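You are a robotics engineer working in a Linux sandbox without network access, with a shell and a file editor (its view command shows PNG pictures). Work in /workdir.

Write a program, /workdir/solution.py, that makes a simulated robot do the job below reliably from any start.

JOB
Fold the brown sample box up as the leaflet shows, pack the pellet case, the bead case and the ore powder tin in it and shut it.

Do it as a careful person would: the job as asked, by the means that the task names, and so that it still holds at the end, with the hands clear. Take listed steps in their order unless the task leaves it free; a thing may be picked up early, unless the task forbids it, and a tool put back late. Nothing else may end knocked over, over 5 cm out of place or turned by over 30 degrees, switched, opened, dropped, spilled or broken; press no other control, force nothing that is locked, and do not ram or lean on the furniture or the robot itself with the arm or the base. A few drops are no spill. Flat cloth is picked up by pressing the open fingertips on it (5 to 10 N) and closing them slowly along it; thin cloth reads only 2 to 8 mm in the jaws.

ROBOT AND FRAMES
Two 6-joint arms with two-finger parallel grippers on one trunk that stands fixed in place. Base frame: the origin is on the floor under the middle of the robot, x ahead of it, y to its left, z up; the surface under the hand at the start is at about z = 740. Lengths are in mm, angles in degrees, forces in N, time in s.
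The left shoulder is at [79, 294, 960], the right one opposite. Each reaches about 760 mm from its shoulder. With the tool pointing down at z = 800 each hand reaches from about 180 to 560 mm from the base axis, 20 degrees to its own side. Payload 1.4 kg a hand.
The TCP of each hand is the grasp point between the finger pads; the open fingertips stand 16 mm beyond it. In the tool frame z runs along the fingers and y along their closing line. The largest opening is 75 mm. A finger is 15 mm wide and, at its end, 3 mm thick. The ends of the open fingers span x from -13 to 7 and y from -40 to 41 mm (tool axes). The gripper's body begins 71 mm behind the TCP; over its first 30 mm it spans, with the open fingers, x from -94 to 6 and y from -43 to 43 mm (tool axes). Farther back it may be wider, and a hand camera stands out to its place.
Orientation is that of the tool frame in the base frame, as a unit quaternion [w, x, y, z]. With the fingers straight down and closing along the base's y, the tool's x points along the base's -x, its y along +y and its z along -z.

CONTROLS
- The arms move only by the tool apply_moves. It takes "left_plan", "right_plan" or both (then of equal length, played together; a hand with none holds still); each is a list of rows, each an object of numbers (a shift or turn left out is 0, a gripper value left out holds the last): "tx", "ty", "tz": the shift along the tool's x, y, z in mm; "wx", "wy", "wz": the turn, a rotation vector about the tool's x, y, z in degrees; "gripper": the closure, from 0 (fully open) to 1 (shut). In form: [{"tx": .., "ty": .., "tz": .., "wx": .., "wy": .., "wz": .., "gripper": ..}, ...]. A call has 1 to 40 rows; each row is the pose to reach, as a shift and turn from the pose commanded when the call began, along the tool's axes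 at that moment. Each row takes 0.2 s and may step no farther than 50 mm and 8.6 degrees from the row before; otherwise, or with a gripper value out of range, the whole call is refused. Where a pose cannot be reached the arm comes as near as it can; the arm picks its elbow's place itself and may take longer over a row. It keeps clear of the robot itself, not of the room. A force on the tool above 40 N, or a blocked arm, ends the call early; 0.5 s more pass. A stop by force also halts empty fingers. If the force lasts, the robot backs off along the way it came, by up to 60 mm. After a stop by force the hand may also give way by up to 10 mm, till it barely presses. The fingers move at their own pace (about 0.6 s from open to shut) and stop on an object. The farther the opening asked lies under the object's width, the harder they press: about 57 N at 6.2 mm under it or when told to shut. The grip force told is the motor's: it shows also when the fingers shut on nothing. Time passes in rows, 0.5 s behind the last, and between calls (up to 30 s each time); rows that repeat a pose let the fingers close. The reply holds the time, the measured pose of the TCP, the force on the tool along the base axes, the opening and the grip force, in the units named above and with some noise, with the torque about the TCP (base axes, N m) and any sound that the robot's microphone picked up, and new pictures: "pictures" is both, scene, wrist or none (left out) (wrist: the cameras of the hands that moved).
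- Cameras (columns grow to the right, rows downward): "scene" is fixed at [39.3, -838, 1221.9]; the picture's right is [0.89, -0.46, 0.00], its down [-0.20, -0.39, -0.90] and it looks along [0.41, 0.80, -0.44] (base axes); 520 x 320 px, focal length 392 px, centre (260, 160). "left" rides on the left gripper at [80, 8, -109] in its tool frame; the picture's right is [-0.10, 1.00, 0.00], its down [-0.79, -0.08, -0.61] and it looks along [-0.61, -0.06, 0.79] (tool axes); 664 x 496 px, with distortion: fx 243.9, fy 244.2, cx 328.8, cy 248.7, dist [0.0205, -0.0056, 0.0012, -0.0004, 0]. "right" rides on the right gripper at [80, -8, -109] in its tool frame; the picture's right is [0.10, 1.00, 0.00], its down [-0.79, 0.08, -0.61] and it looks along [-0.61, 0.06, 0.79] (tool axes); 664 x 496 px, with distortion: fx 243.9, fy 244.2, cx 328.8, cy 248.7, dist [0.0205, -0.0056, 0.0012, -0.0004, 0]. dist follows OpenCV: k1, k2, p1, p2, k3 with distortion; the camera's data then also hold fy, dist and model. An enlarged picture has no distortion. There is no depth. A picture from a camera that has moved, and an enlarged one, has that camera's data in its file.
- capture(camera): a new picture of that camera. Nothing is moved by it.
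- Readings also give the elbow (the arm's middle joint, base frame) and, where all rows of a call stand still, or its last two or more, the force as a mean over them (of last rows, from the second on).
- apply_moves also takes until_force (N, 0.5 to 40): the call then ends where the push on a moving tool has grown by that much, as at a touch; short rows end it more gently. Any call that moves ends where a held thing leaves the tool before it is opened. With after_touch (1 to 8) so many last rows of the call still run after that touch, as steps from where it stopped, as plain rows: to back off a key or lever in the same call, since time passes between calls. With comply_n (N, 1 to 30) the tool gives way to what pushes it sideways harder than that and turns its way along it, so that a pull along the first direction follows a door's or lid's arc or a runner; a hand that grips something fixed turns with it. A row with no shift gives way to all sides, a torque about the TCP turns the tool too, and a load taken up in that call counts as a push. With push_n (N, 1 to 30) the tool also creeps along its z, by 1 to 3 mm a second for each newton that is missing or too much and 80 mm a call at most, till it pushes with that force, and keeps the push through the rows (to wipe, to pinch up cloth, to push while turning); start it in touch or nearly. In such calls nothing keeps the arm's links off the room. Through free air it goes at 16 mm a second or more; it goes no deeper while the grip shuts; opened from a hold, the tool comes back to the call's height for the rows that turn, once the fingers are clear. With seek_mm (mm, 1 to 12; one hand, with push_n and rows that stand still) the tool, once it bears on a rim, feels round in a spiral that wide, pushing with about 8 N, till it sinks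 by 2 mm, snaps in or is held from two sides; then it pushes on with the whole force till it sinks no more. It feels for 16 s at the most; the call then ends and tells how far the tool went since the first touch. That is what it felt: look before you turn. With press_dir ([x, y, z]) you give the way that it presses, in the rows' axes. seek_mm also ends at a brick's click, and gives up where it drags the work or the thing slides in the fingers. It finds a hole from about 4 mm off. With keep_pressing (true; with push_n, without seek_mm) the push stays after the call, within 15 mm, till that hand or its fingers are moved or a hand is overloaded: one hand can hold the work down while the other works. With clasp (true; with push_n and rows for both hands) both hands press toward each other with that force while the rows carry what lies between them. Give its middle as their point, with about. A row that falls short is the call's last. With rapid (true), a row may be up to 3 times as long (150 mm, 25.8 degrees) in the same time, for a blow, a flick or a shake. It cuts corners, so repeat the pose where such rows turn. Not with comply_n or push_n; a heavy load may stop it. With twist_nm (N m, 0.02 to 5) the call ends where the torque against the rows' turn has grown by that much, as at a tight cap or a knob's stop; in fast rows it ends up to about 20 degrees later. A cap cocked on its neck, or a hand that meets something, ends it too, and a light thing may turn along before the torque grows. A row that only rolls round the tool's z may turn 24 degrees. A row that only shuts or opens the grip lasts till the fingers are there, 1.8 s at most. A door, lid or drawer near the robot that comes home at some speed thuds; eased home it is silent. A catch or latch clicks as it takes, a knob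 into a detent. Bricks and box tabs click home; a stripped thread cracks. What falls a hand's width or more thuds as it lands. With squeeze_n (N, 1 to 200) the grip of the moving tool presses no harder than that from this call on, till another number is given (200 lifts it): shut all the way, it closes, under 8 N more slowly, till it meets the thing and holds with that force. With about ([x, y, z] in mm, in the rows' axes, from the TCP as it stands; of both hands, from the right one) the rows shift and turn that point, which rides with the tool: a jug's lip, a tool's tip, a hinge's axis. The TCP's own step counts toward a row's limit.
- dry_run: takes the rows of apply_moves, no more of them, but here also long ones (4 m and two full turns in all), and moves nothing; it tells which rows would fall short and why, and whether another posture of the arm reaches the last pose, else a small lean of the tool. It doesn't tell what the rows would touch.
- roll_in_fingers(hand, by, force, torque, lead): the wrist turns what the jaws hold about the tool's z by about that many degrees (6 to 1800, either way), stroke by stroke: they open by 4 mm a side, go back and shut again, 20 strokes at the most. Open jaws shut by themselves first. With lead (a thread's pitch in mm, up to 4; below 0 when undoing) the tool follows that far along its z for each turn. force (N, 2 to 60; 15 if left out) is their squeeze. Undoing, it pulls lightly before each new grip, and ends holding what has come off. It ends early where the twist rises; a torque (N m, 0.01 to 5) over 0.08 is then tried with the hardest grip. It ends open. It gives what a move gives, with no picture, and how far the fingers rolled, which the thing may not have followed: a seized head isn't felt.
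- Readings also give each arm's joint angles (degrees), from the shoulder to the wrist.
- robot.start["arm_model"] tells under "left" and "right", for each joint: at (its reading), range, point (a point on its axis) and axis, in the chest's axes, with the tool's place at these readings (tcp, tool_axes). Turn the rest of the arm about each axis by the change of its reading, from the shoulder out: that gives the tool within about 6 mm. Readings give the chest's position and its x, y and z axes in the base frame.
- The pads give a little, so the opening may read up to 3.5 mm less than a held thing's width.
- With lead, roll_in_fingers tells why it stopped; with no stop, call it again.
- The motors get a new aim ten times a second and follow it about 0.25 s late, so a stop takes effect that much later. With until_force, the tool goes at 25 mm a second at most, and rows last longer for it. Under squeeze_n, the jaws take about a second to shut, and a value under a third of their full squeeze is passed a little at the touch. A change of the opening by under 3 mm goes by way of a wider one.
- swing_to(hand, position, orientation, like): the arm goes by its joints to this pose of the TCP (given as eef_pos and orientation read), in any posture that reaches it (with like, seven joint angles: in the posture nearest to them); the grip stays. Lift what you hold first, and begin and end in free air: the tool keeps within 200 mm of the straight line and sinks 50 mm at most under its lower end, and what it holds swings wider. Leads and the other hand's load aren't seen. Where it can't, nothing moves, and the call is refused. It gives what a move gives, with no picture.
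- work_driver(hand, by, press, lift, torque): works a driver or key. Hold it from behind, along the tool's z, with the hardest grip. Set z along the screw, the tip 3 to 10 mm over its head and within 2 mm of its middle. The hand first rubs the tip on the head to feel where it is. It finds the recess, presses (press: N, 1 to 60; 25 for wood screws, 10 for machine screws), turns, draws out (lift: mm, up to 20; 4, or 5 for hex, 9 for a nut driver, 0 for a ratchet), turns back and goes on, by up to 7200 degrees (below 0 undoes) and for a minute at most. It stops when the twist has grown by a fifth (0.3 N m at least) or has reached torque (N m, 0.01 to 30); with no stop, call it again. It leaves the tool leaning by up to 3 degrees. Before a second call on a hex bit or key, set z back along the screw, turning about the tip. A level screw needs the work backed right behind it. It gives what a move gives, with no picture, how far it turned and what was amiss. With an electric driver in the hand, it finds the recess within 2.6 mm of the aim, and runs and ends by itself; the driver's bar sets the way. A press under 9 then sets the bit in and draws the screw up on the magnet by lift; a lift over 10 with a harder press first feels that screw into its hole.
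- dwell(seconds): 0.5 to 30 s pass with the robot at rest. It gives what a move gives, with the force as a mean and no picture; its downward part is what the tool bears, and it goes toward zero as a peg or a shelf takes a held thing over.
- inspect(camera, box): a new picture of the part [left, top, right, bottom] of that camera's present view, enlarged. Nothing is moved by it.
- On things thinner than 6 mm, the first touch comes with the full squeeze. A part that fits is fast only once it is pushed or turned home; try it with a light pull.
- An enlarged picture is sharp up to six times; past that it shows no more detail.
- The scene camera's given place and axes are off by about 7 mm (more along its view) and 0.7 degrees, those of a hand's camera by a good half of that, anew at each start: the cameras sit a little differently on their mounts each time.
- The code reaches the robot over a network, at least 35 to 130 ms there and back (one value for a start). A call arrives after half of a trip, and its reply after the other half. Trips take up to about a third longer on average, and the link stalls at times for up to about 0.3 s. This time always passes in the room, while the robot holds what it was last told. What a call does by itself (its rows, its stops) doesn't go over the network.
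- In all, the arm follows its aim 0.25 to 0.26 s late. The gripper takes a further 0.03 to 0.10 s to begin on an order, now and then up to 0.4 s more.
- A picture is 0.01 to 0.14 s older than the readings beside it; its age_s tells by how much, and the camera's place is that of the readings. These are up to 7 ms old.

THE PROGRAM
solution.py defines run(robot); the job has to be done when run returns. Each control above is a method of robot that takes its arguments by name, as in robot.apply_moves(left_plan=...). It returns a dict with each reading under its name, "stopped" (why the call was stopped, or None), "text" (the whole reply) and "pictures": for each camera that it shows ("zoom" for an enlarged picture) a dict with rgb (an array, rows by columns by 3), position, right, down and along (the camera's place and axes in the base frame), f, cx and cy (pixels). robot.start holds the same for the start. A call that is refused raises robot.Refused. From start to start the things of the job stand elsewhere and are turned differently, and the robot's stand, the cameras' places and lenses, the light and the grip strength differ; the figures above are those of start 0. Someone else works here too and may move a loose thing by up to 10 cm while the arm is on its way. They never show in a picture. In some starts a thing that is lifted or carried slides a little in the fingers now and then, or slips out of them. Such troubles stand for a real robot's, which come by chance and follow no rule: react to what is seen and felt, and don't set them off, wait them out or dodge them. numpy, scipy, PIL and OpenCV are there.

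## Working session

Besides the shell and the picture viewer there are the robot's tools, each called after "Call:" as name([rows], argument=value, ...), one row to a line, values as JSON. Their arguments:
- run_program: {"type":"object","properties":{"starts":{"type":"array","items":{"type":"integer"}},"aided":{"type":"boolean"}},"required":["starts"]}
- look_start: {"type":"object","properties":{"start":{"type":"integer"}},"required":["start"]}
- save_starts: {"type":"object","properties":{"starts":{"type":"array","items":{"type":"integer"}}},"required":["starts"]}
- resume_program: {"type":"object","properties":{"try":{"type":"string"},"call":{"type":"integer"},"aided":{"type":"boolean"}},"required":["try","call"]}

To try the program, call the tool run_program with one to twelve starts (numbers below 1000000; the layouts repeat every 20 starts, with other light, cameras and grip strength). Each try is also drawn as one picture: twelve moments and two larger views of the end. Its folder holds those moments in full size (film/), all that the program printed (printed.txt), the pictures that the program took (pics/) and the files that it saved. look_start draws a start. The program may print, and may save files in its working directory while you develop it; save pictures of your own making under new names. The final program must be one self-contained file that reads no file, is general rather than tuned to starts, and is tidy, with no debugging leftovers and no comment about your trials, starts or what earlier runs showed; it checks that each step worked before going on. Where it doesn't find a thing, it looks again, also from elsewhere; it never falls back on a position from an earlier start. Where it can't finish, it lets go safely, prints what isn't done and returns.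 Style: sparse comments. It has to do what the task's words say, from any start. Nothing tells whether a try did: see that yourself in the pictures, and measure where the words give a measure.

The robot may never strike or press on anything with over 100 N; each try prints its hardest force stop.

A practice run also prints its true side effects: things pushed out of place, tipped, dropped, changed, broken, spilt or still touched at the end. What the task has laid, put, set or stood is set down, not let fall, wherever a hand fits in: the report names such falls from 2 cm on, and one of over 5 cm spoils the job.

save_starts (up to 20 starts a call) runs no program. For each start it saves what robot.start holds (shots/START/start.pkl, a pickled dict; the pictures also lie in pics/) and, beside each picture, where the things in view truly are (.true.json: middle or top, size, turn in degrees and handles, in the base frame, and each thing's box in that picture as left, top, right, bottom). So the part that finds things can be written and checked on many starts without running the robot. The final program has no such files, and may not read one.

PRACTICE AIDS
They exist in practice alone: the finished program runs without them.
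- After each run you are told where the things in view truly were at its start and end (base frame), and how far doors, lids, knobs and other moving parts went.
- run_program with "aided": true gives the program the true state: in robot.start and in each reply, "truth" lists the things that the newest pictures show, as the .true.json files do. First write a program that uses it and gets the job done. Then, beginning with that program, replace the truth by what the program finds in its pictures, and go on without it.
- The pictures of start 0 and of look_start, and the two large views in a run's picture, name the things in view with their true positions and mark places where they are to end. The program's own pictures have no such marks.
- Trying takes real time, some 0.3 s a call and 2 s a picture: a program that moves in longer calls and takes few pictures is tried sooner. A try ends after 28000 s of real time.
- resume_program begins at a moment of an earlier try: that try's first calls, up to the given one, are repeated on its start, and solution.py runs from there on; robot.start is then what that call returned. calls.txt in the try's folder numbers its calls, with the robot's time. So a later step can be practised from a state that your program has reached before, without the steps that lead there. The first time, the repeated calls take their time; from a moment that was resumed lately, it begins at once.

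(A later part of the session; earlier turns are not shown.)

```bash
cd /workdir && wc -l src/*.py
```

```text
  113 src/a_geom.py
   52 src/b_view.py
  221 src/c_arm.py
   49 src/cb_box.py
  202 src/d_calib.py
  150 src/dd_track.py
   79 src/de_table.py
  182 src/e_job.py
  330 src/f_fold.py
  180 src/g_pack.py
 1558 total
```

```bash
cd /workdir && cat src/f_fold.py
```

```text
def cos(degrees):
    return np.cos(np.radians(degrees))


def sin(degrees):
    return np.sin(np.radians(degrees))


BLANK_Y, BOX_Y = -135.0, -96.0  # where both hands reach the box, before and after its front is up
EAR_REST = {"back": 76, "front": 64}


class Jaws:
    """Waypoints for a hand that closes across a crease, given by the place of its inner fingertip."""

    def __init__(self, job, hand, name, along=0.0, lean=0.0):
        self.frame = job.box @ flat_crease(name) @ pose(p=(0, along, -CARD / 2))
        outward = self.frame[:3, 3] - job.arms[hand].chain.points[0]
        yaw = 90 * np.sign((job.box[:3, 1] if "wing" in name else outward) @ self.frame[:3, 1])
        self.R = aim(yaw, lean)

    def at(self, inside, height, tilt, span, width=None, press=0.0, share=1.0, pull=0.0):
        """share: 1 if the inner finger alone bears the press, 0 if both bear it alike."""
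        lean = about(Y, -tilt)
        half = lean @ X * span / 2
        T = self.frame @ pose(lean @ self.R, vec(-inside, 0, height) + half)
        force = self.frame[:3, :3] @ (pull, 0, -press)
        return Way(T, width, force, np.cross(force, self.frame[:3, :3] @ half * share / 1000))


class Folder(Bench):
    def place(self, step):
        """The range of x, and the y, where the box has to lie for a step."""
        nearest, farthest, room, y = {
            "far side": (345, 412, 158, BLANK_Y), "near side": (362, 425, 130, BLANK_Y), "ears": (355, 412, 152, BLANK_Y),
            "flap": (350, 425, 130, BOX_Y), "far wing": (345, 425, 148, BOX_Y), "near wing": (378, 430, 105, BOX_Y),
            "inner": (350, 415, 148, BOX_Y), "back": (375, 415, 105, BOX_Y)}[step]
        front = np.percentile(GRID[self.table][:, 0], 1)
        return max(nearest, front + 88 if "near" in step else min(385, front + 75)), min(farthest, self.leaflet[0] - room), y

    def straddle(self, name, inside, tilt, span):
        """Sets the open right hand down across a crease, its inner finger just touching the card."""
        jaws = Jaws(self, "right", name)
        self.go("right", [jaws.at(inside, self.edge(name)[1] + 18, tilt, span, span), jaws.at(inside, 13, tilt, span)])
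        self.go("right", jaws.at(inside, CARD, tilt, span, press=1), speed=14)
        return jaws

    def edge(self, name):
        """How far a panel's free edge lies outside its crease, and how high."""
        length = (np.subtract(PANELS[name][3], PANELS[name][1]) @ PANELS[name][2]).max()
        return length * cos(self.angles[name]), length * max(0, sin(self.angles[name]))

    def prise(self, name):
        """Bends a panel up: the inner finger stands in the crease, and the edge sticks to the outer pad while the hand tilts."""
        out, up = self.edge(name)
        length, bite, level = np.hypot(out, up), min(up + 1, 42), -3.5 if up < 10 else -1
        jaws = self.straddle(name, 7, level, out + 16)

        def stage(tilt, span, press):
            climbed = np.linspace(0, length - bite, 100)  # the inner fingertip's way up the panel
            lead = np.degrees(np.arcsin(np.minimum(bite / (length - climbed), 1)))
            k = np.abs((length - climbed) * cos(lead) - span).argmin()
            turned = tilt + lead[k]
            return jaws.at(-climbed[k] * cos(turned), CARD + climbed[k] * sin(turned), tilt, span, 0, press, pull=-press / 6)
        pinch = [jaws.at(7, CARD, level, out + 16, press=9), jaws.at(2, CARD, level, out, out, 9, share=0.7, pull=-1)]
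        self.go("right", pinch, hold=3, squeeze_n=7.5)
        self.go("right", [stage(tilt, out, press) for tilt, press in ((0, 17), (12, 17), (22, 17), (32, 15), (42, 11))], speed=40, squeeze_n=14)
        span = self.arms["right"].width
        if bite < 13 or abs(span - out) > 8 or self.arms["right"].grip_force < 3:
            return self.go("right", [jaws.at(10, CARD + 2, 42, 74, 74), jaws.at(10, CARD + 4, 42, 74), jaws.at(10, 70, 0, 74)], speed=80)
        ways = [stage(42, span, 6) for span in np.linspace(span, 0, max(2, int(span / 4.5) + 1))[1:]]
        self.go("right", ways[0])
        bent = stage(47, 0, 6)
        bent.moment -= 0.2 * jaws.frame[:3, 1]
        self.go("right", ways + [bent], speed=80, squeeze_n=200)
        self.go("right", [stage(20, 0, 4), stage(-10, 0, 3)], speed=70)
        self.go("right", [Way(stage(-10, 0, 0).T, 40)] * 2 + [jaws.at(15, 70, 0, 74, 74)], speed=80)

    def curl(self, name):
        """Folds an upright panel over toward the inner finger, which holds the box down, and presses it flat."""
        inside = min(65 - self.edge(name)[0], 52)
        jaws = self.straddle(name, inside, 2, 74)
        over = [jaws.at(inside, CARD, min(28, 5 * k), span, span, press=19) for k, span in enumerate(np.linspace(74, 17, 12))]
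        flat = jaws.at(inside, CARD, 0, 17, press=19, share=0)
        self.go("right", over + [flat], squeeze_n=50, hold=1)
        self.go("right", over[::-2] + [jaws.at(inside, CARD, 0, 74, 74), jaws.at(inside - 10, 70, 0, 74)], speed=80)

    def measure_panel(self, name):
        self.rise("right", height=68)
        self.body.swing(right=Jaws(self, "right", name).at(10, 72, 0, 74, 74))
        self.observe("right", name)

    def stand_up(self, name, least):
        """Works a side, wing or flap until it rests at that angle or more."""
        for stroke in range(9):
            if self.angles[name] < least and (self.settle(*self.place(name), slack=6 * bool(stroke)) or not stroke):
                self.measure_panel(name)
            if self.angles[name] >= least:
                return
            (self.prise if self.angles[name] < 55 else self.curl)(name)
            self.measure_panel(name)
        raise Trouble(f"the {name} does not stay up")

    def raise_sides(self):
        self.travel(PARKED["left"])
        for name in ("far side", "near side"):
            self.stand_up(name, 58)

    def hold_side(self, hand, side, v, slant=6):
        """Clamps a side between the pads and presses it on the table, the hand leaning back from the box's middle."""
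        u = SIDES[side]
        R = about(Y, slant * u) @ aim(-90 * np.sign(v), 45)
        loose, held = 85 + 50 * cos(self.angles[side + " side"]), 84.5 + 24 * sin(slant)
        self.body.swing(**{hand: self.at((u * loose, v, 75), R, 52)})
        self.go(hand, self.at((u * loose, v, 24), R), speed=80)
        self.go(hand, [self.at((u * (loose + held) / 2, v, 24), R, 0), self.at((u * held, v, 24), R)], hold=1, squeeze_n=200)
        self.check_grip(hand, f"{side} side")
        self.go(hand, self.at((u * held, v, 24), R, force=-12 * Z))
        self.angles[side + " side"] = 90.0 - slant

    def check_grip(self, hand, what, least=1.0, most=5.0):
        if not least < self.arms[hand].width < most:
            self.go(hand, self.arms[hand].way, hold=2)
        if not least < self.arms[hand].width < most:
            raise Trouble(f"the {hand} hand does not hold the {what}")

    def release_side(self, hand, side):
        way = self.arms[hand].way
        self.go(hand, [way.moved(), way.moved(self.box[:3, :3] @ (SIDES[side] * 14, 0, 5), 52)], hold=1)
        self.rise(hand)

    def fold_ear(self, hand, side, end, angle):
        name, u, v = f"{side} {end} ear", SIDES[side], ENDS[end]
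        R = aim(-90 * v, 42)

        def behind(turned, gap=5.0, up=0.0, push=0.0):
            T = folded({**self.angles, name: turned})[name]
            return self.at(apply(T, (u * 112, v * 130, CARD / 2 - gap)) + up * Z, R, 0, push * T[:3, 2])
        self.observe(hand, name)
        for _ in range(3):
            first = self.angles[name]
            self.go(hand, [behind(first, 18, 55), behind(first, 18)], speed=100)
            self.go(hand, [behind(turned, push=turned / 110) for turned in np.linspace(first, angle, 11)], speed=55)
            self.go(hand, [behind(angle - 35), behind(angle - 70, 12), behind(angle - 70, 12, 50)], speed=80)
            self.observe(hand, name)
            if self.angles[name] >= EAR_REST[end]:
                return
        raise Trouble(f"the {name} does not stay in")

    def fold_ears(self):
        self.settle(*self.place("ears"))
        for end, holder, pusher, v, angle in (("back", "left", "right", 55, 168), ("front", "right", "left", -30, 145)):
            self.rise(*HANDS)
            self.body.swing(**{pusher: self.at((0, ENDS[end] * 150, 85), aim(-90 * ENDS[end], 42), 0)})
            for side in ("near", "far"):
                if self.angles[f"{side} {end} ear"] < EAR_REST[end] - 3:
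                    self.hold_side(holder, side, v)
                    self.fold_ear(pusher, side, end, angle)
                    self.release_side(holder, side)
                    self.observe(pusher, side + " side")

    def raise_front(self):
        """The right hand tips the box so that the left can grip the inner wall, crease it and pull the front wall up by it."""
        jaws = Jaws(self, "left", "front", along=-12, lean=16)
        held, lift = self.arms["right"].way, max(0, 1 - self.angles["front"] / 18) * Z

        def pushing(front, top, span, push):
            inner = front + top
            out, up = 53.3 * cos(front) + 40 * cos(inner) + 2 * sin(inner), 53.3 * sin(front) + 40 * sin(inner) - 2 * cos(inner)
            return jaws.at(-out, up + CARD / 2, min(inner - 90, 0), -span, span, -push * cos(inner), pull=-push * sin(inner))
        self.rise("left", height=95)
        self.body.swing(left=jaws.at(-140, 70, -45, -50, 50))
        self.body.move(left=jaws.at(-140, 13, -45, -50), right=held.moved(30 * lift), speed=80)
        self.body.move(left=jaws.at(-95, 13, -45, -50), right=held.moved(52 * lift))
        self.body.move(left=jaws.at(-86, 33, -45, -50, press=-1, pull=-1), right=held.moved(25 * lift))
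        upright = self.box @ hinge((84.4, 0, CARD / 2), Y, -6) @ inverse(self.box) @ held.T
        self.go("right", [held.moved(), Way(upright, force=held.force)])
        closing = [jaws.at(-93 * cos(front), 93 * sin(front), -45, -span, span, press=-1, pull=-1)
                   for front, span in ((26, 40), (31, 30), (36, 20), (41, 10), (44, 0))]
        self.angles["front"] = 15.0
        self.go("left", closing, hold=2, squeeze_n=200)
        self.check_grip("left", "inner wall")
        self.go("left", [pushing(front, 8, 0, 1.7) for front in (50, 63, 76, 88)])
        self.go("left", [pushing(90, top, min(30, top), 3.5) for top in (12, 24, 36, 48, 60, 70)])
        self.go("left", [pushing(88, 55, 30, 1), pushing(65, 42, 30, 0), pushing(42, 25, 30, 0)])
        self.rise("left", height=115)
        self.angles.update({"front": 45.0, "top": 23.0, "inner": 1.0, "far side": 89.0})

    def roll_over(self):
        """One finger rolls the inner wall over the ears; the other holds the near side upright, then backs the front wall."""
        def at(front, rolled, u, lean, tilt, swivel, span, push, hold=0.0):
            top = min(rolled, 90)
            tip = apply(folded({"front": front, "top": top, "inner": rolled - top})["inner"], (u, 188, -1)) - 5 * cos(swivel) * Y
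            R = about(Z, -swivel) @ about(Y, -tilt)
            force = push * vec(0, -sin(front + rolled), cos(front + rolled))
            way = self.at(tip - R @ X * span / 2, R @ aim(-90, lean), span, force + hold * X)
            way.moment = self.box[:3, :3] @ np.cross(R @ X * span / 2000, force)
            return way
        front, rolled = self.angles["front"], self.angles["top"] + self.angles["inner"]
        first = at(front, rolled, -42, 45, 18, 0, 74, 0)
        raising = [((front + 90) / 2, rolled + 13, -42, 36, 23, 0, 74, 1.5), (90, max(52, rolled + 10), -42, 26, 23, 0, 74, 2.5),
                   (90, max(64, rolled), -42, 22, 24, 0, 74, 3)]
        rolling = [(90, 72, -28, 18, 26, 0, 64, 3.2, 3), (90, 88, -28, 12, 16, 0, 60, 3.5, 2.5), (90, 108, -28, 6, 4, 0, 60, 4.5, 2.5),
                   (90, 122, -30, 4, 0, 8, 74, 4.5), (90, 126, -30, 2, 0, 45, 74, 4.5), (90, 130, -30, 0, 0, 80, 60, 4.5),
                   (90, 140, -30, 0, 0, 80, 36, 4), (90, 160, -30, 0, 0, 80, 23, 0)]
        outside = first.moved(32 * self.box[:3, 1])
        self.body.swing(left=outside.moved(45 * Z))
        self.go("left", [outside, first] + [at(*stage) for stage in raising], speed=80)
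        for front, least, *rest in rolling:
            self.go("left", at(front, max(least, rolled), *rest), speed=70)
        pinch = at(90, 172, -30, 0, 0, 80, 14, 0).moved(4 * Z, 0)
        self.go("left", pinch, hold=4, squeeze_n=200)
        self.go("left", pinch.moved(force=-16 * Z), hold=2, squeeze_n=8)
        self.go("left", [pinch, pinch.moved(width=20), pinch.moved(width=40)], hold=1)
        self.rise("left", height=100)
        self.angles.update(front=89.5, top=80.0, inner=99.5)
        self.angles.update({name: 89.0 for name in HINGES if "side" in name or "front ear" in name})

    def fold_front(self):
        self.travel(self.vantage("left"))
        self.observe("left", "far side")
        flat = self.angles["front"] + self.angles["top"] < 30
        self.settle(*self.place("ears" if flat else "inner"))
        self.hold_side("right", "far", -30, slant=6 * flat)
        if flat:
            self.observe("left")
            self.raise_front()
            held, shift = self.arms["right"].way, (BOX_Y - self.box[1, 3]) * Y
            self.go("right", [held.moved(), held.moved(shift), held.moved(shift, force=held.force)])
            self.box = pose(p=shift) @ self.box
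        self.body.swing(left=self.vantage("left"))
        self.observe("left", "front", "top")
        self.roll_over()
        self.release_side("right", "far")
        self.body.swing(left=self.vantage("left"))
        self.observe("left", "front", "near side")
        self.locked = min(self.angles["front"], self.angles["near side"]) > 82
        if not self.locked:
            raise Trouble("the inner wall has not locked over the ears")

    def raise_lid_rim(self):
        self.body.swing(left=PARKED["left"])
        for name in ("flap", "far wing", "near wing"):
            self.stand_up(name, 88)

    def raise_back(self):
        """Lifts the lid by its flap until the back wall stands against the sides."""
        self.settle(*self.place("back"))
        self.hold_side("left", "near", 35, slant=-1)
        self.observe("right")
        jaws, flap = Jaws(self, "right", "flap", along=-10, lean=26), self.angles["flap"]

        def holding(back, width=None, out=0.0):
            bent = min(flap, 142 - back)
            frames = folded({"back": back * 0.87, "lid": back * 0.13, "flap": bent})
            _, v, z = apply(frames["flap"], (0, -336 - out, CARD / 2))
            return jaws.at(v + 310, z, back + bent - 90, 0, width, pull=-back / 100)
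        self.body.swing(right=holding(0, 36, 55))
        self.go("right", [holding(0), holding(0, 0)], hold=2, squeeze_n=200)
        self.check_grip("right", "flap")
        self.go("right", [holding(back) for back in range(9, 100, 10)], speed=90)
        self.go("right", [holding(back) for back in (80, 70, 55)] + [holding(55, 50)] * 2 + [holding(50, 50, 50)], speed=90)
        self.body.swing(right=PARKED["right"])
        self.release_side("left", "near")
        self.body.swing(left=self.vantage("left"))
        self.observe("left", "back")
        if self.angles["back"] < 17:
            raise Trouble("the back wall has not come up")

    def hold_front(self):
        jaws = Jaws(self, "left", "front", along=-30)
        self.travel(jaws.at(23, 90, 0, 40, 40))
        self.go("left", [jaws.at(23, 39, 0, 40), jaws.at(3, 39, 0, 0, 0)], hold=2, squeeze_n=200)
        self.check_grip("left", "front wall", 5, 13)
        return jaws

    def slide(self, goal):
        """Once the lid is off the table, the box is drawn by its front wall."""
        if self.angles["back"] < 12:
            return super().slide(goal)
        self.hold_front()
        there = Way(goal @ inverse(self.box) @ self.arms["left"].way.T)
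        self.go("left", [there, there, there.moved(width=40)], hold=2)
        self.box = goal
        self.travel(self.vantage("left"))
        self.observe("left")

    def push_lid_over(self):
        """The right hand pushes the lid; the left holds the front wall, then backs it, then tucks the flap in."""
        def behind(turned, gap=4.0, push=0.0):
            back = min(turned - self.angles["lid"], 90)
            T = folded({"back": back, "lid": turned - back})["lid"]
            R = aim(-20, np.interp(turned, (40, 90, 180), (62, 52, 42)), 70)
            return self.at(apply(T, (20, np.interp(turned, (20, 60, 180), (-298, -285, -280)), -gap)), R, 0, push * T[:3, 2])

        def tucking(lid, flap):
            _, v, z = apply(folded({"back": 90, "lid": lid, "flap": flap})["flap"], (0, -337, -1))
            return jaws.at(89.3 - v, z, -50, 0, 0, pull=-1.6)
        jaws = self.hold_front()
        self.go("left", jaws.at(3, 39, 0, 0, press=6))
        first = self.angles["back"] + self.angles["lid"]
        start = behind(first, 25).moved(-45 * self.box[:3, 1])
        self.body.swing(right=start.moved(100 * Z))
        self.go("right", [start, behind(first, 25)])
        self.go("right", [behind(turned, 6, 0.8) for turned in np.linspace(first, 108, 9)], speed=90)
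        self.go("left", [jaws.at(3, 39, 0, 0), jaws.at(-2, 42, -5, -18, 18), jaws.at(-2, 44, -20, -28, 28),
                         jaws.at(-2, 46, -45, -28, pull=-0.7)])
        self.go("right", [behind(turned, push=1.2) for turned in (120, 132, 145)])
        self.go("left", [jaws.at(-12, 50, -45, -28), jaws.at(-12, 82, -50, 0, 0)])
        self.go("right", behind(160, push=1.2))
        self.go("left", tucking(71, 110))
        self.body.move(left=tucking(78, 108), right=behind(170, push=1.5), speed=30)
        self.go("left", jaws.at(-30, 80, -50, 0))
        self.go("right", [behind(180, 2, 2), behind(180, 2, 5)])
        self.go("right", [behind(180, 2), behind(172, 2), behind(150, 2)], speed=40)

    def shut_lid(self):
        self.body.swing(left=self.vantage("left"), right=PARKED["right"])
        self.observe("left", "back", "lid")
        if min(self.angles["back"], self.angles["lid"]) > 86:
            return
        self.settle(*self.place("back"), slack=15)
        self.push_lid_over()
        self.angles.update(back=44.0, lid=30.0)  # as they spring back if the lid has not caught
        self.body.swing(left=self.vantage("left"), right=PARKED["right"])
        _, angles, share, _ = Sighting(self.body.look("left")).measure(self.box, {**self.angles, "back": 90.0, "lid": 91.0}, ["lid"])
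        if share < 0.78 or angles["lid"] < 86:
            raise Trouble("the lid is not shut")
```

```bash
cd /workdir && cat src/e_job.py src/dd_track.py src/cb_box.py
```

```text
def aim(yaw=0.0, lean=0.0, toward=None):
    """Fingers down with the hand's body toward yaw, then leaning so that they point toward that or another heading."""
    heading = about(Z, yaw if toward is None else toward) @ X
    return about(np.cross(-Z, heading), lean) @ about(Z, yaw) @ np.diag([-1.0, 1.0, -1.0])


def over_table(x, y, height, yaw=0.0, lean=0.0, width=OPEN):
    return Way(pose(aim(yaw, lean), (x, y, TABLE + height)), width)


PARKED = {"left": over_table(340, 190, 170, -30), "right": over_table(350, -420, 225)}
# Where the hands go for a first look round: x, y, height, yaw and lean, left and right.
LOOKOUTS = [((340, 70, 200, -15, 0), (330, -220, 200, 10, 0)), ((390, 80, 140, -80, 12), (380, -330, 150, 80, 0)),
            ((425, 140, 180, -25, 18), (370, -200, 130, -60, 0)), ((330, 30, 100, -45, 10), (390, -290, 180, 0, 20))]


class Bench:
    """What the robot knows of the table and the things on it."""

    def __init__(self, robot):
        self.body = Body(robot)
        self.arms = self.body.arms
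        self.calibration = Calibration(self.arms)
        self.angles = dict.fromkeys(HINGES, 0.0)
        self.box = self.table = self.leaflet = None
        self.cases = {}
        self.locked = self.carrying = False
        self.attempt = 0

    @property
    def detour(self):
        """A shift of the lookouts, so that each attempt at a step sees things from elsewhere."""
        return vec(0, 18 * sin(120 * self.attempt), 6 * self.attempt)

    def at(self, point, R, width=None, force=(0, 0, 0)):
        """A waypoint given in the box frame."""
        return Way(self.box @ pose(R, point), width, self.box[:3, :3] @ force)

    def go(self, hand, ways, **options):
        return self.body.move(**{hand: ways}, **options)

    def rise(self, *hands, height=80):
        ways = {hand: self.arms[hand].way for hand in hands}
        paths = {hand: [way.moved(), way.moved((TABLE + height - way.T[2, 3]) * Z)]
                 for hand, way in ways.items() if way.T[2, 3] < TABLE + height - 3}
        if paths:
            self.body.move(speed=110, **paths)

    def tour(self, stations, shift=(0, 0, 0)):
        views = []
        for left, right in stations:
            self.body.swing(left=left.moved(shift), right=right.moved(shift))
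            views += [self.body.look(hand) for hand in HANDS]
        return views

    def calibrate(self, views):
        """Calibrates the arms on the flat blank, and finds it."""
        blank = self.calibration.take(views)
        if blank is None:
            raise Trouble("the pictures do not agree on where the blank lies")
        self.box = blank

    def look_round(self):
        first, *others = [[over_table(*lookout) for lookout in pair] for pair in LOOKOUTS]
        views = self.tour([first], self.detour)
        toward_blank = np.clip(search_blank(views)[:3, 3] - (400, -110, 0), (0, -90, 0), (70, 0, 0))
        views += self.tour(others, self.detour + toward_blank)
        self.calibrate(views)
        bare = bare_table(views, self.box)
        self.leaflet = find_leaflet(views, bare)
        if self.leaflet is None:
            raise Trouble("the leaflet was not found")
        self.table = hull(bare)
        for name in CASES:
            self.locate(name, views)

    def look_closely(self):
        at = self.at
        self.rise(*HANDS)
        self.calibrate(self.tour([(at((-20, 130, 80), aim(-110), OPEN), at((0, -220, 90), aim(85), OPEN)),
                                  (at((10, 150, 90), aim(10, 15)), at((-20, -230, 70), aim(-10))),
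                                  (at((0, 190, 70), aim(0, 35, -70)), at((50, -90, 80), aim(90, 15, 20))),
                                  (at((-10, 160, 100), aim(-50)), at((-60, -90, 80), aim(90, 15, 160))),
                                  (at((20, 60, 70), aim(-85, 35)), at((0, -130, 80), aim(80, 35)))], self.detour))

    def locate(self, name, views):
        """Finds a case in these pictures, or else in new ones from other places."""
        score, place = max((find_case(name, view) for view in views), key=lambda result: result[0])
        for lookout in ((380, 120, 170, -10), (440, 170, 190, -90), (450, 190, 170, 0, 15), (330, -20, 170, -50), (400, 90, 190, 50)):
            if score > 0.62:
                break
            self.travel(over_table(*lookout, width=0))
            score, place = find_case(name, self.body.look("left"))
        if score <= 0.62:
            raise Trouble(f"the {name} was not found")
        self.cases[name] = place

    def short_of_leaflet(self, way):
        return way.moved(min(0, self.leaflet[0] - 110 + (way.T[2, 3] - TABLE) / 3 - way.T[0, 3]) * X)

    def travel(self, way):
        """Takes the left hand to a waypoint above the things, keeping in front of the leaflet on the way."""
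        self.rise("left", height=90)
        now = self.arms["left"].way
        if apart(now.T, self.short_of_leaflet(now).T)[0] > 5:
            self.go("left", self.short_of_leaflet(now), speed=120)
        self.body.swing(left=self.short_of_leaflet(way))
        if apart(way.T, self.short_of_leaflet(way).T)[0] > 5:
            self.go("left", way, speed=120)

    def vantage(self, hand, other=False):
        if hand == "left":
            return self.at((-10, 80, 150), aim(-75, 12), 0) if other else self.at((-10, 60, 150), aim(-30, 12), 0)
        return self.at((10, -200, 200), aim(10), 0) if other else self.at((-10, -160, 180), aim(85), 0)

    def observe(self, hand, *hinges):
        """Measures the box's place and those hinges; if that fails, all that may have moved, and from elsewhere."""
        loose = [name for name in (borne_by("back") if self.locked else HINGES) if self.angles[name] or name in hinges]
        for attempt in range(4):
            if attempt:
                self.rise(hand, height=110)
                self.body.swing(**{hand: self.short_of_leaflet(self.vantage(hand, attempt == 3).moved(self.detour))})
            sighting = Sighting(self.body.look(hand))
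            for unknown in (hinges, loose):
                box, angles, share, doubt = sighting.measure(self.box, self.angles, unknown)
                if share > 0.78 and doubt < 4:
                    self.box, self.angles = box, angles
                    return
            if attempt:
                self.box = sighting.search(self.box, self.angles)
        raise Trouble("the box does not look as it should")

    def slide(self, goal):
        """Drags the box to the goal with the fingertips of both hands pressed on it."""
        spots = {"left": (25 if self.angles["front"] > 5 else 150, aim(-60, 20)), "right": (-215, aim(80))}
        hover, paths, ends = {}, {}, {}
        for hand, (v, R) in spots.items():
            u = np.clip(300 - apply(self.box, v * Y)[0], -10, 60)  # clear of the robot's platform
            first, ends[hand] = (Way(pose(R, apply(T, (u, v, CARD))), force=-8 * Z) for T in (self.box, goal))
            drag = 3.4 * unit(ends[hand].T[:3, 3] - first.T[:3, 3]) - 8 * Z
            hover[hand] = first.moved(85 * Z, 0)
            paths[hand] = [first.moved(), first, first.moved(force=drag), ends[hand].moved(force=drag)]
        self.rise(*HANDS)
        self.body.swing(**hover)
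        for _ in range(3):
            self.body.move(**paths)
            short = {hand: (end.T - self.arms[hand].tip())[:3, 3] * (1, 1, 0) for hand, end in ends.items()}
            paths = {hand: arm.way.moved(np.clip(short[hand], -15, 15), force=arm.way.force) for hand, arm in self.arms.items()}
            if max(map(np.linalg.norm, short.values())) < 3:
                break
        self.body.move(**ends)
        self.rise(*HANDS)
        self.box = goal
        self.body.swing(left=PARKED["left"], right=self.vantage("right"))
        self.observe("right")

    def settle(self, nearest, farthest, y, slack=0):
        """Brings the box square to the robot, with its middle at y and within that range of x; tells if it was moved."""
        nearest = min(nearest, farthest - 14)
        goal = vec((nearest + farthest) / 2, y, 0)
        for slides in range(5):
            if (np.abs(table_place(self.box) - goal) < vec(goal[0] - nearest, 14, 4) + (slack + 2 * slides) * vec(1, 1, 0.2)).all():
                return slides > 0
            self.slide(on_table(goal))
        raise Trouble("the box does not slide into place")

    def let_go(self):
        """Sets down what is carried, takes the force off, opens the fingers a little and raises the hands."""
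        def set_down():
            way = self.arms["left"].way
            self.go("left", way.moved((TABLE + 5 - way.T[2, 3]) * Z), speed=40)

        def loosen():
            self.body.move(hold=3, **{hand: Way(arm.tip(), min(OPEN, arm.width + 25)) for hand, arm in self.arms.items()})
        for action in [set_down] * self.carrying + [loosen, lambda: self.rise(*HANDS, height=130)]:
            for _ in range(3):
                with suppress(Trouble):
                    action()
                    break
        self.carrying = False


def panel_bounds(corners):
    """Half planes (a, b, c) whose common part is the panel."""
    corners = np.array(corners, float)
    steps = np.roll(corners, -1, axis=0) - corners
    normals = steps[:, ::-1] * (1, -1) / np.linalg.norm(steps, axis=1)[:, None]
    return np.resize(np.column_stack([normals, -(normals @ corners.T).max(1)]), (8, 3))


BOUNDS = np.array([panel_bounds(panel[3]) for panel in PANELS.values()])
RIMS = {name: [np.pad(part, ((0, 0), (0, 1))) for part in along_edges(np.array(panel[3], float), 5)] for name, panel in PANELS.items()}


class Sighting:
    """Measures the partly folded box in one picture."""

    def __init__(self, view):
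        self.view, soft = view, view.soft
        self.card = np.where(is_card(soft), 1, -1.0 * (is_table(soft) | (soft.min(2) > 90))).astype(np.float32)
        self.slopes = [cv2.Sobel(np.log(soft + 12), cv2.CV_32F, 1 - k, k) / 8 for k in (0, 1)]

    def depths(self, frames, points):
        """Where the line of sight through each point first meets a panel, as a share of the way to the point."""
        back = np.array([inverse(T)[:3] for T in frames.values()])
        eye = back @ self.view.pose[:, 3]
        rays = np.einsum("pij,nj->npi", back[:, :, :3], points - self.view.pose[:3, 3])
        share = (CARD / 2 - eye[:, 2]) / (rays[..., 2] + 1e-9)
        spots = eye[:, :2] + rays[..., :2] * share[..., None]
        within = (np.einsum("pkj,npj->npk", BOUNDS[..., :2], spots) + BOUNDS[..., 2] < 0.5).all(2)
        return np.where(within & (share > 0), share, np.inf).min(1)

    def rims(self, box, angles, names):
        """Points along the rims of those panels, and how the camera sees them."""
        frames = {name: box @ T for name, T in folded(angles).items()}
        T = np.concatenate([[frames[name]] * len(RIMS[name][0]) for name in names])
        flat, tangents = (np.vstack([RIMS[name][k] for name in names]) for k in (0, 1))
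        middle = np.einsum("nij,nj->ni", T[:, :3, :3], flat + CARD / 2 * Z) + T[:, :3, 3]
        tangents, normals = np.einsum("nij,nj->ni", T[:, :3, :3], tangents), T[:, :3, 2]
        outward, sight = np.cross(tangents, normals), middle - self.view.pose[:3, 3]
        distance = np.linalg.norm(sight, axis=1)
        aside = np.cross(tangents, sight)
        sense = np.sign((aside * outward).sum(1))[:, None]
        length = np.linalg.norm(aside, axis=1)
        aside *= sense / length[:, None]
        skin = normals * np.sign((aside * normals).sum(1))[:, None] * CARD / 2
        beyond = middle + skin + aside * (1 + distance[:, None] / 80)
        seen = (self.depths(frames, middle + skin) > 1 - 4 / distance) & self.view.shows(self.view.project(middle))
        return SimpleNamespace(outer=middle + skin, inner=middle - skin, within=middle - 4 * outward, beyond=beyond,
                               tangents=tangents * np.sign((sight * normals).sum(1))[:, None], weight=seen * length / distance ** 2,
                               free=seen & np.isinf(self.depths(frames, beyond)),
                               panel=np.concatenate([[name] * len(RIMS[name][0]) for name in names]))

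    def support(self, box, angles, names):
        """How well the picture bears out those panels' rims."""
        rims = self.rims(box, angles, names)
        normals = self.view.project(rims.beyond) - self.view.project(rims.outer)
        normals /= np.linalg.norm(normals, axis=1, keepdims=True) + 1e-9
        both = np.array([rims.outer, rims.inner])
        slope = sum(self.view.sample(self.slopes[k], both) * normals[:, k, None] for k in (0, 1))
        edge = np.tanh(np.abs(slope).mean(2) / 0.05).mean(0)
        within, beyond = self.view.sample(self.card, np.array([rims.within, rims.beyond]))
        worth = np.maximum(within, 0) * (edge - 0.4) + np.minimum(within, 0) - 0.5 * rims.free * np.maximum(beyond, 0)
        return rims.weight @ worth

    def scan(self, box, angles, name, hinges):
        """The best support for a panel and those that hang on it, and the angles of the given hinges among them."""
        names, choices = borne_by(name, hinges), np.arange(-30.5 if name.endswith(" ear") else 0.5, 112, 1.5)
        peaks = [(0.0, {})]
        if name in hinges:
            supports = ndimage.gaussian_filter1d([self.support(box, {**angles, name: choice}, names) for choice in choices], 0.7)
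            supports -= 1e-4 * np.minimum(np.abs(choices - angles[name]), 20)
            tops = np.flatnonzero(supports == ndimage.maximum_filter1d(supports, 5))
            peaks = [(supports[k], {name: float(choices[k])}) for k in sorted(tops, key=lambda k: -supports[k])[:3]]
        results = []
        for support, found in peaks:
            for child in hinges:
                if PANELS[child][0] in names:
                    more, others = self.scan(box, {**angles, **found}, child, hinges)
                    support, found = support + more, {**found, **others}
            results.append((support, found))
        return max(results, key=lambda result: result[0])

    def search(self, box, angles):
        """The place near the given one where the box covers most card and least else in the picture."""
        corners = [apply(T, np.pad(PANELS[name][3], ((0, 0), (0, 1)))) for name, T in folded(angles).items()]
        ends, corners, card = np.cumsum(list(map(len, corners))), np.vstack(corners), self.card[::3, ::3]

        def cover(place):
            shape = np.zeros(card.shape, np.uint8)
            for panel in np.split(np.int32(self.view.project(apply(place, corners)) / 3), ends[:-1]):
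                cv2.fillConvexPoly(shape, panel, 1)
            return card[shape > 0].sum()
        for step, count in ((22, 6), (8, 2)):
            shifts = np.arange(-count, count + 1) * step
            box = max((box @ pose(about(Z, yaw * step), (u, v, 0)) for u in shifts for v in shifts for yaw in (-1, -0.5, 0, 0.5, 1)), key=cover)
        return box

    def fit(self, box, angles, names, reaches, loose=()):
        """Draws the outline of those panels to where card meets table: place, angles, share of the outline found, doubt in mm."""
        camera = self.view.pose
        spread = np.r_[15, 15, 4, 0.7, 0.7, 0.7, 0.2, 0.2, 0.2, [5 if name in loose else 2 if angles[name] else 0.2 for name in HINGES]]

        def state(x):
            x = x * spread
            return box @ nudge((x[0], x[1], 0, 0, 0, x[2])), camera @ nudge(x[3:9]) @ inverse(camera), {
                name: angles[name] + change for name, change in zip(HINGES, x[9:])}

        def frames(x):
            place, error, bent = state(x)
            return {name: error @ place @ T for name, T in folded(bent).items()}
        x, steps = np.zeros(len(spread)), np.eye(len(spread))
        for reach in reaches:
            place, error, bent = state(x)
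            rims = self.rims(error @ place, bent, names)
            if rims.free.sum() < 10:
                return box, angles, 0.0, np.inf
            points, panels = rims.outer[rims.free], rims.panel[rims.free]
            pixels, normals, gaps, good = card_border(self.view, camera, points, rims.tangents[rims.free], reach)
            now, J = frames(x), []
            for step in steps:
                then, moved = frames(x + step / 100), points.copy()
                for name in set(panels):
                    moved[panels == name] = apply(then[name] @ inverse(now[name]), points[panels == name])
                J.append(((self.view.project(moved) - pixels) * normals).sum(1) * 100)
            J, change, left = np.array(J), np.zeros(len(x)), gaps
            for scale in np.linspace(reach, max(0.7, reach / 8), 8):
                weights = good / (1 + (left / scale) ** 2) ** 2 / (2 * scale) ** 2
                information = (J * weights) @ J.T + steps
                change = np.linalg.solve(information, (J * weights) @ gaps - x)
                left = gaps - change @ J
            x += change
        within, beyond = self.view.sample(self.card, np.array([rims.within, rims.beyond]))[:, rims.free]
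        found = good & (np.abs(left) < 2)
        missed = ~found & ((within < -0.5) | (beyond > 0.5))
        doubt = np.sqrt(np.diag(np.linalg.inv(information))[:3]) * spread[:3] * (1, 1, 2)
        place, _, bent = state(x)
        return place, {name: angles[name] and bent[name] for name in HINGES}, found.sum() / (found.sum() + missed.sum() + 3), doubt.max()

    def measure(self, box, angles, hinges):
        """Place, angles, share of the outline found and doubt; the given hinges may have moved by any amount."""
        steady, reaches = borne_by("floor", hinges), (24, 14, 8, 4)
        place, _, share, doubt = self.fit(box, angles, steady, reaches)
        if doubt > 4:
            steady = list(PANELS)
            place, _, share, _ = self.fit(box, angles, steady, reaches)
        if share < 0.75:
            other, _, better, _ = self.fit(self.search(box, angles), angles, steady, reaches)
            place = other if better > share + 0.1 else place
        return self.fit(place, {**angles, **self.scan(place, angles, "floor", hinges)[1]}, list(PANELS), (6, 3, 2), hinges)


CARD = 2.9
# The box frame: origin under the floor's middle, x away from the robot, y toward the front wall.
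# For each panel of the flat blank: its parent, a point of its crease, the way outward from there, its corners.
PANELS = {
    "floor": (None, (0, 0), (1, 0), [(84.4, -89.3), (84.4, 89.3), (-84.4, 89.3), (-84.4, -89.3)]),
    "front": ("floor", (0, 89.3), (0, 1), [(86, 89.3), (86, 142.6), (-86, 142.6), (-86, 89.3)]),
    "top": ("front", (0, 142.6), (0, 1), [(81, 142.6), (81, 148.6), (-81, 148.6), (-81, 142.6)]),
    "inner": ("top", (0, 148.6), (0, 1), [(80.9, 148.6), (78.1, 199.2), (-78.1, 199.2), (-80.9, 148.6)]),
    "back": ("floor", (0, -89.3), (0, -1), [(-86, -89.3), (-86, -142.7), (86, -142.7), (86, -89.3)]),
    "lid": ("back", (0, -142.7), (0, -1), [(-78.6, -142.7), (-78.6, -310), (78.6, -310), (78.6, -142.7)]),
    "flap": ("lid", (0, -310), (0, -1), [(-74.2, -310), (-62.8, -353.5), (62.8, -353.5), (74.2, -310)])}
SIDES = {"far": 1, "near": -1}
ENDS = {"front": 1, "back": -1}
for side, u in SIDES.items():
    PANELS[side + " side"] = ("floor", (u * 84.4, 0), (u, 0),
                              (vec((84.4, -85.5), (136.5, -85.5), (136.5, 85.5), (84.4, 85.5)) * (u, 1))[::u])
    PANELS[side + " wing"] = ("lid", (u * 78.6, -241), (u, 0),
                              (vec((78.6, -302.8), (124, -284.8), (124, -197.5), (118.1, -185), (109.4, -170),
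                                   (97.8, -156), (86, -149), (78.6, -149)) * (u, 1))[::u])
    for end, v in ENDS.items():
        PANELS[f"{side} {end} ear"] = (side + " side", (u * 111, v * 85.5), (0, v),
                                       (vec((134.6, 85.5), (134.6, 125.2), (124.5, 145.2), (87.5, 145.2),
                                            (87.5, 85.5)) * (u, v))[::u * v])


def flat_crease(name):
    """A crease's frame in the flat blank: x outward over the panel, y along the crease, z up."""
    _, point, outward, _ = PANELS[name]
    return pose(np.column_stack([(*outward, 0), np.cross(Z, (*outward, 0)), Z]), (*point, CARD / 2))


CREASES = {name: flat_crease(name) for name in PANELS}
HINGES = list(PANELS)[1:]


def folded(angles):
    """For each panel, what takes its points from the flat blank to where the folds put them."""
    frames = {"floor": np.eye(4)}
    for name in HINGES:
        frames[name] = frames[PANELS[name][0]] @ hinge(CREASES[name][:3, 3], -CREASES[name][:3, 1], angles.get(name, 0))
    return frames


def borne_by(name, apart_from=()):
    """A panel and those that hang on it."""
    children = [child for child in HINGES if PANELS[child][0] == name and child not in apart_from]
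    return [name] + [panel for child in children for panel in borne_by(child, apart_from)]
```

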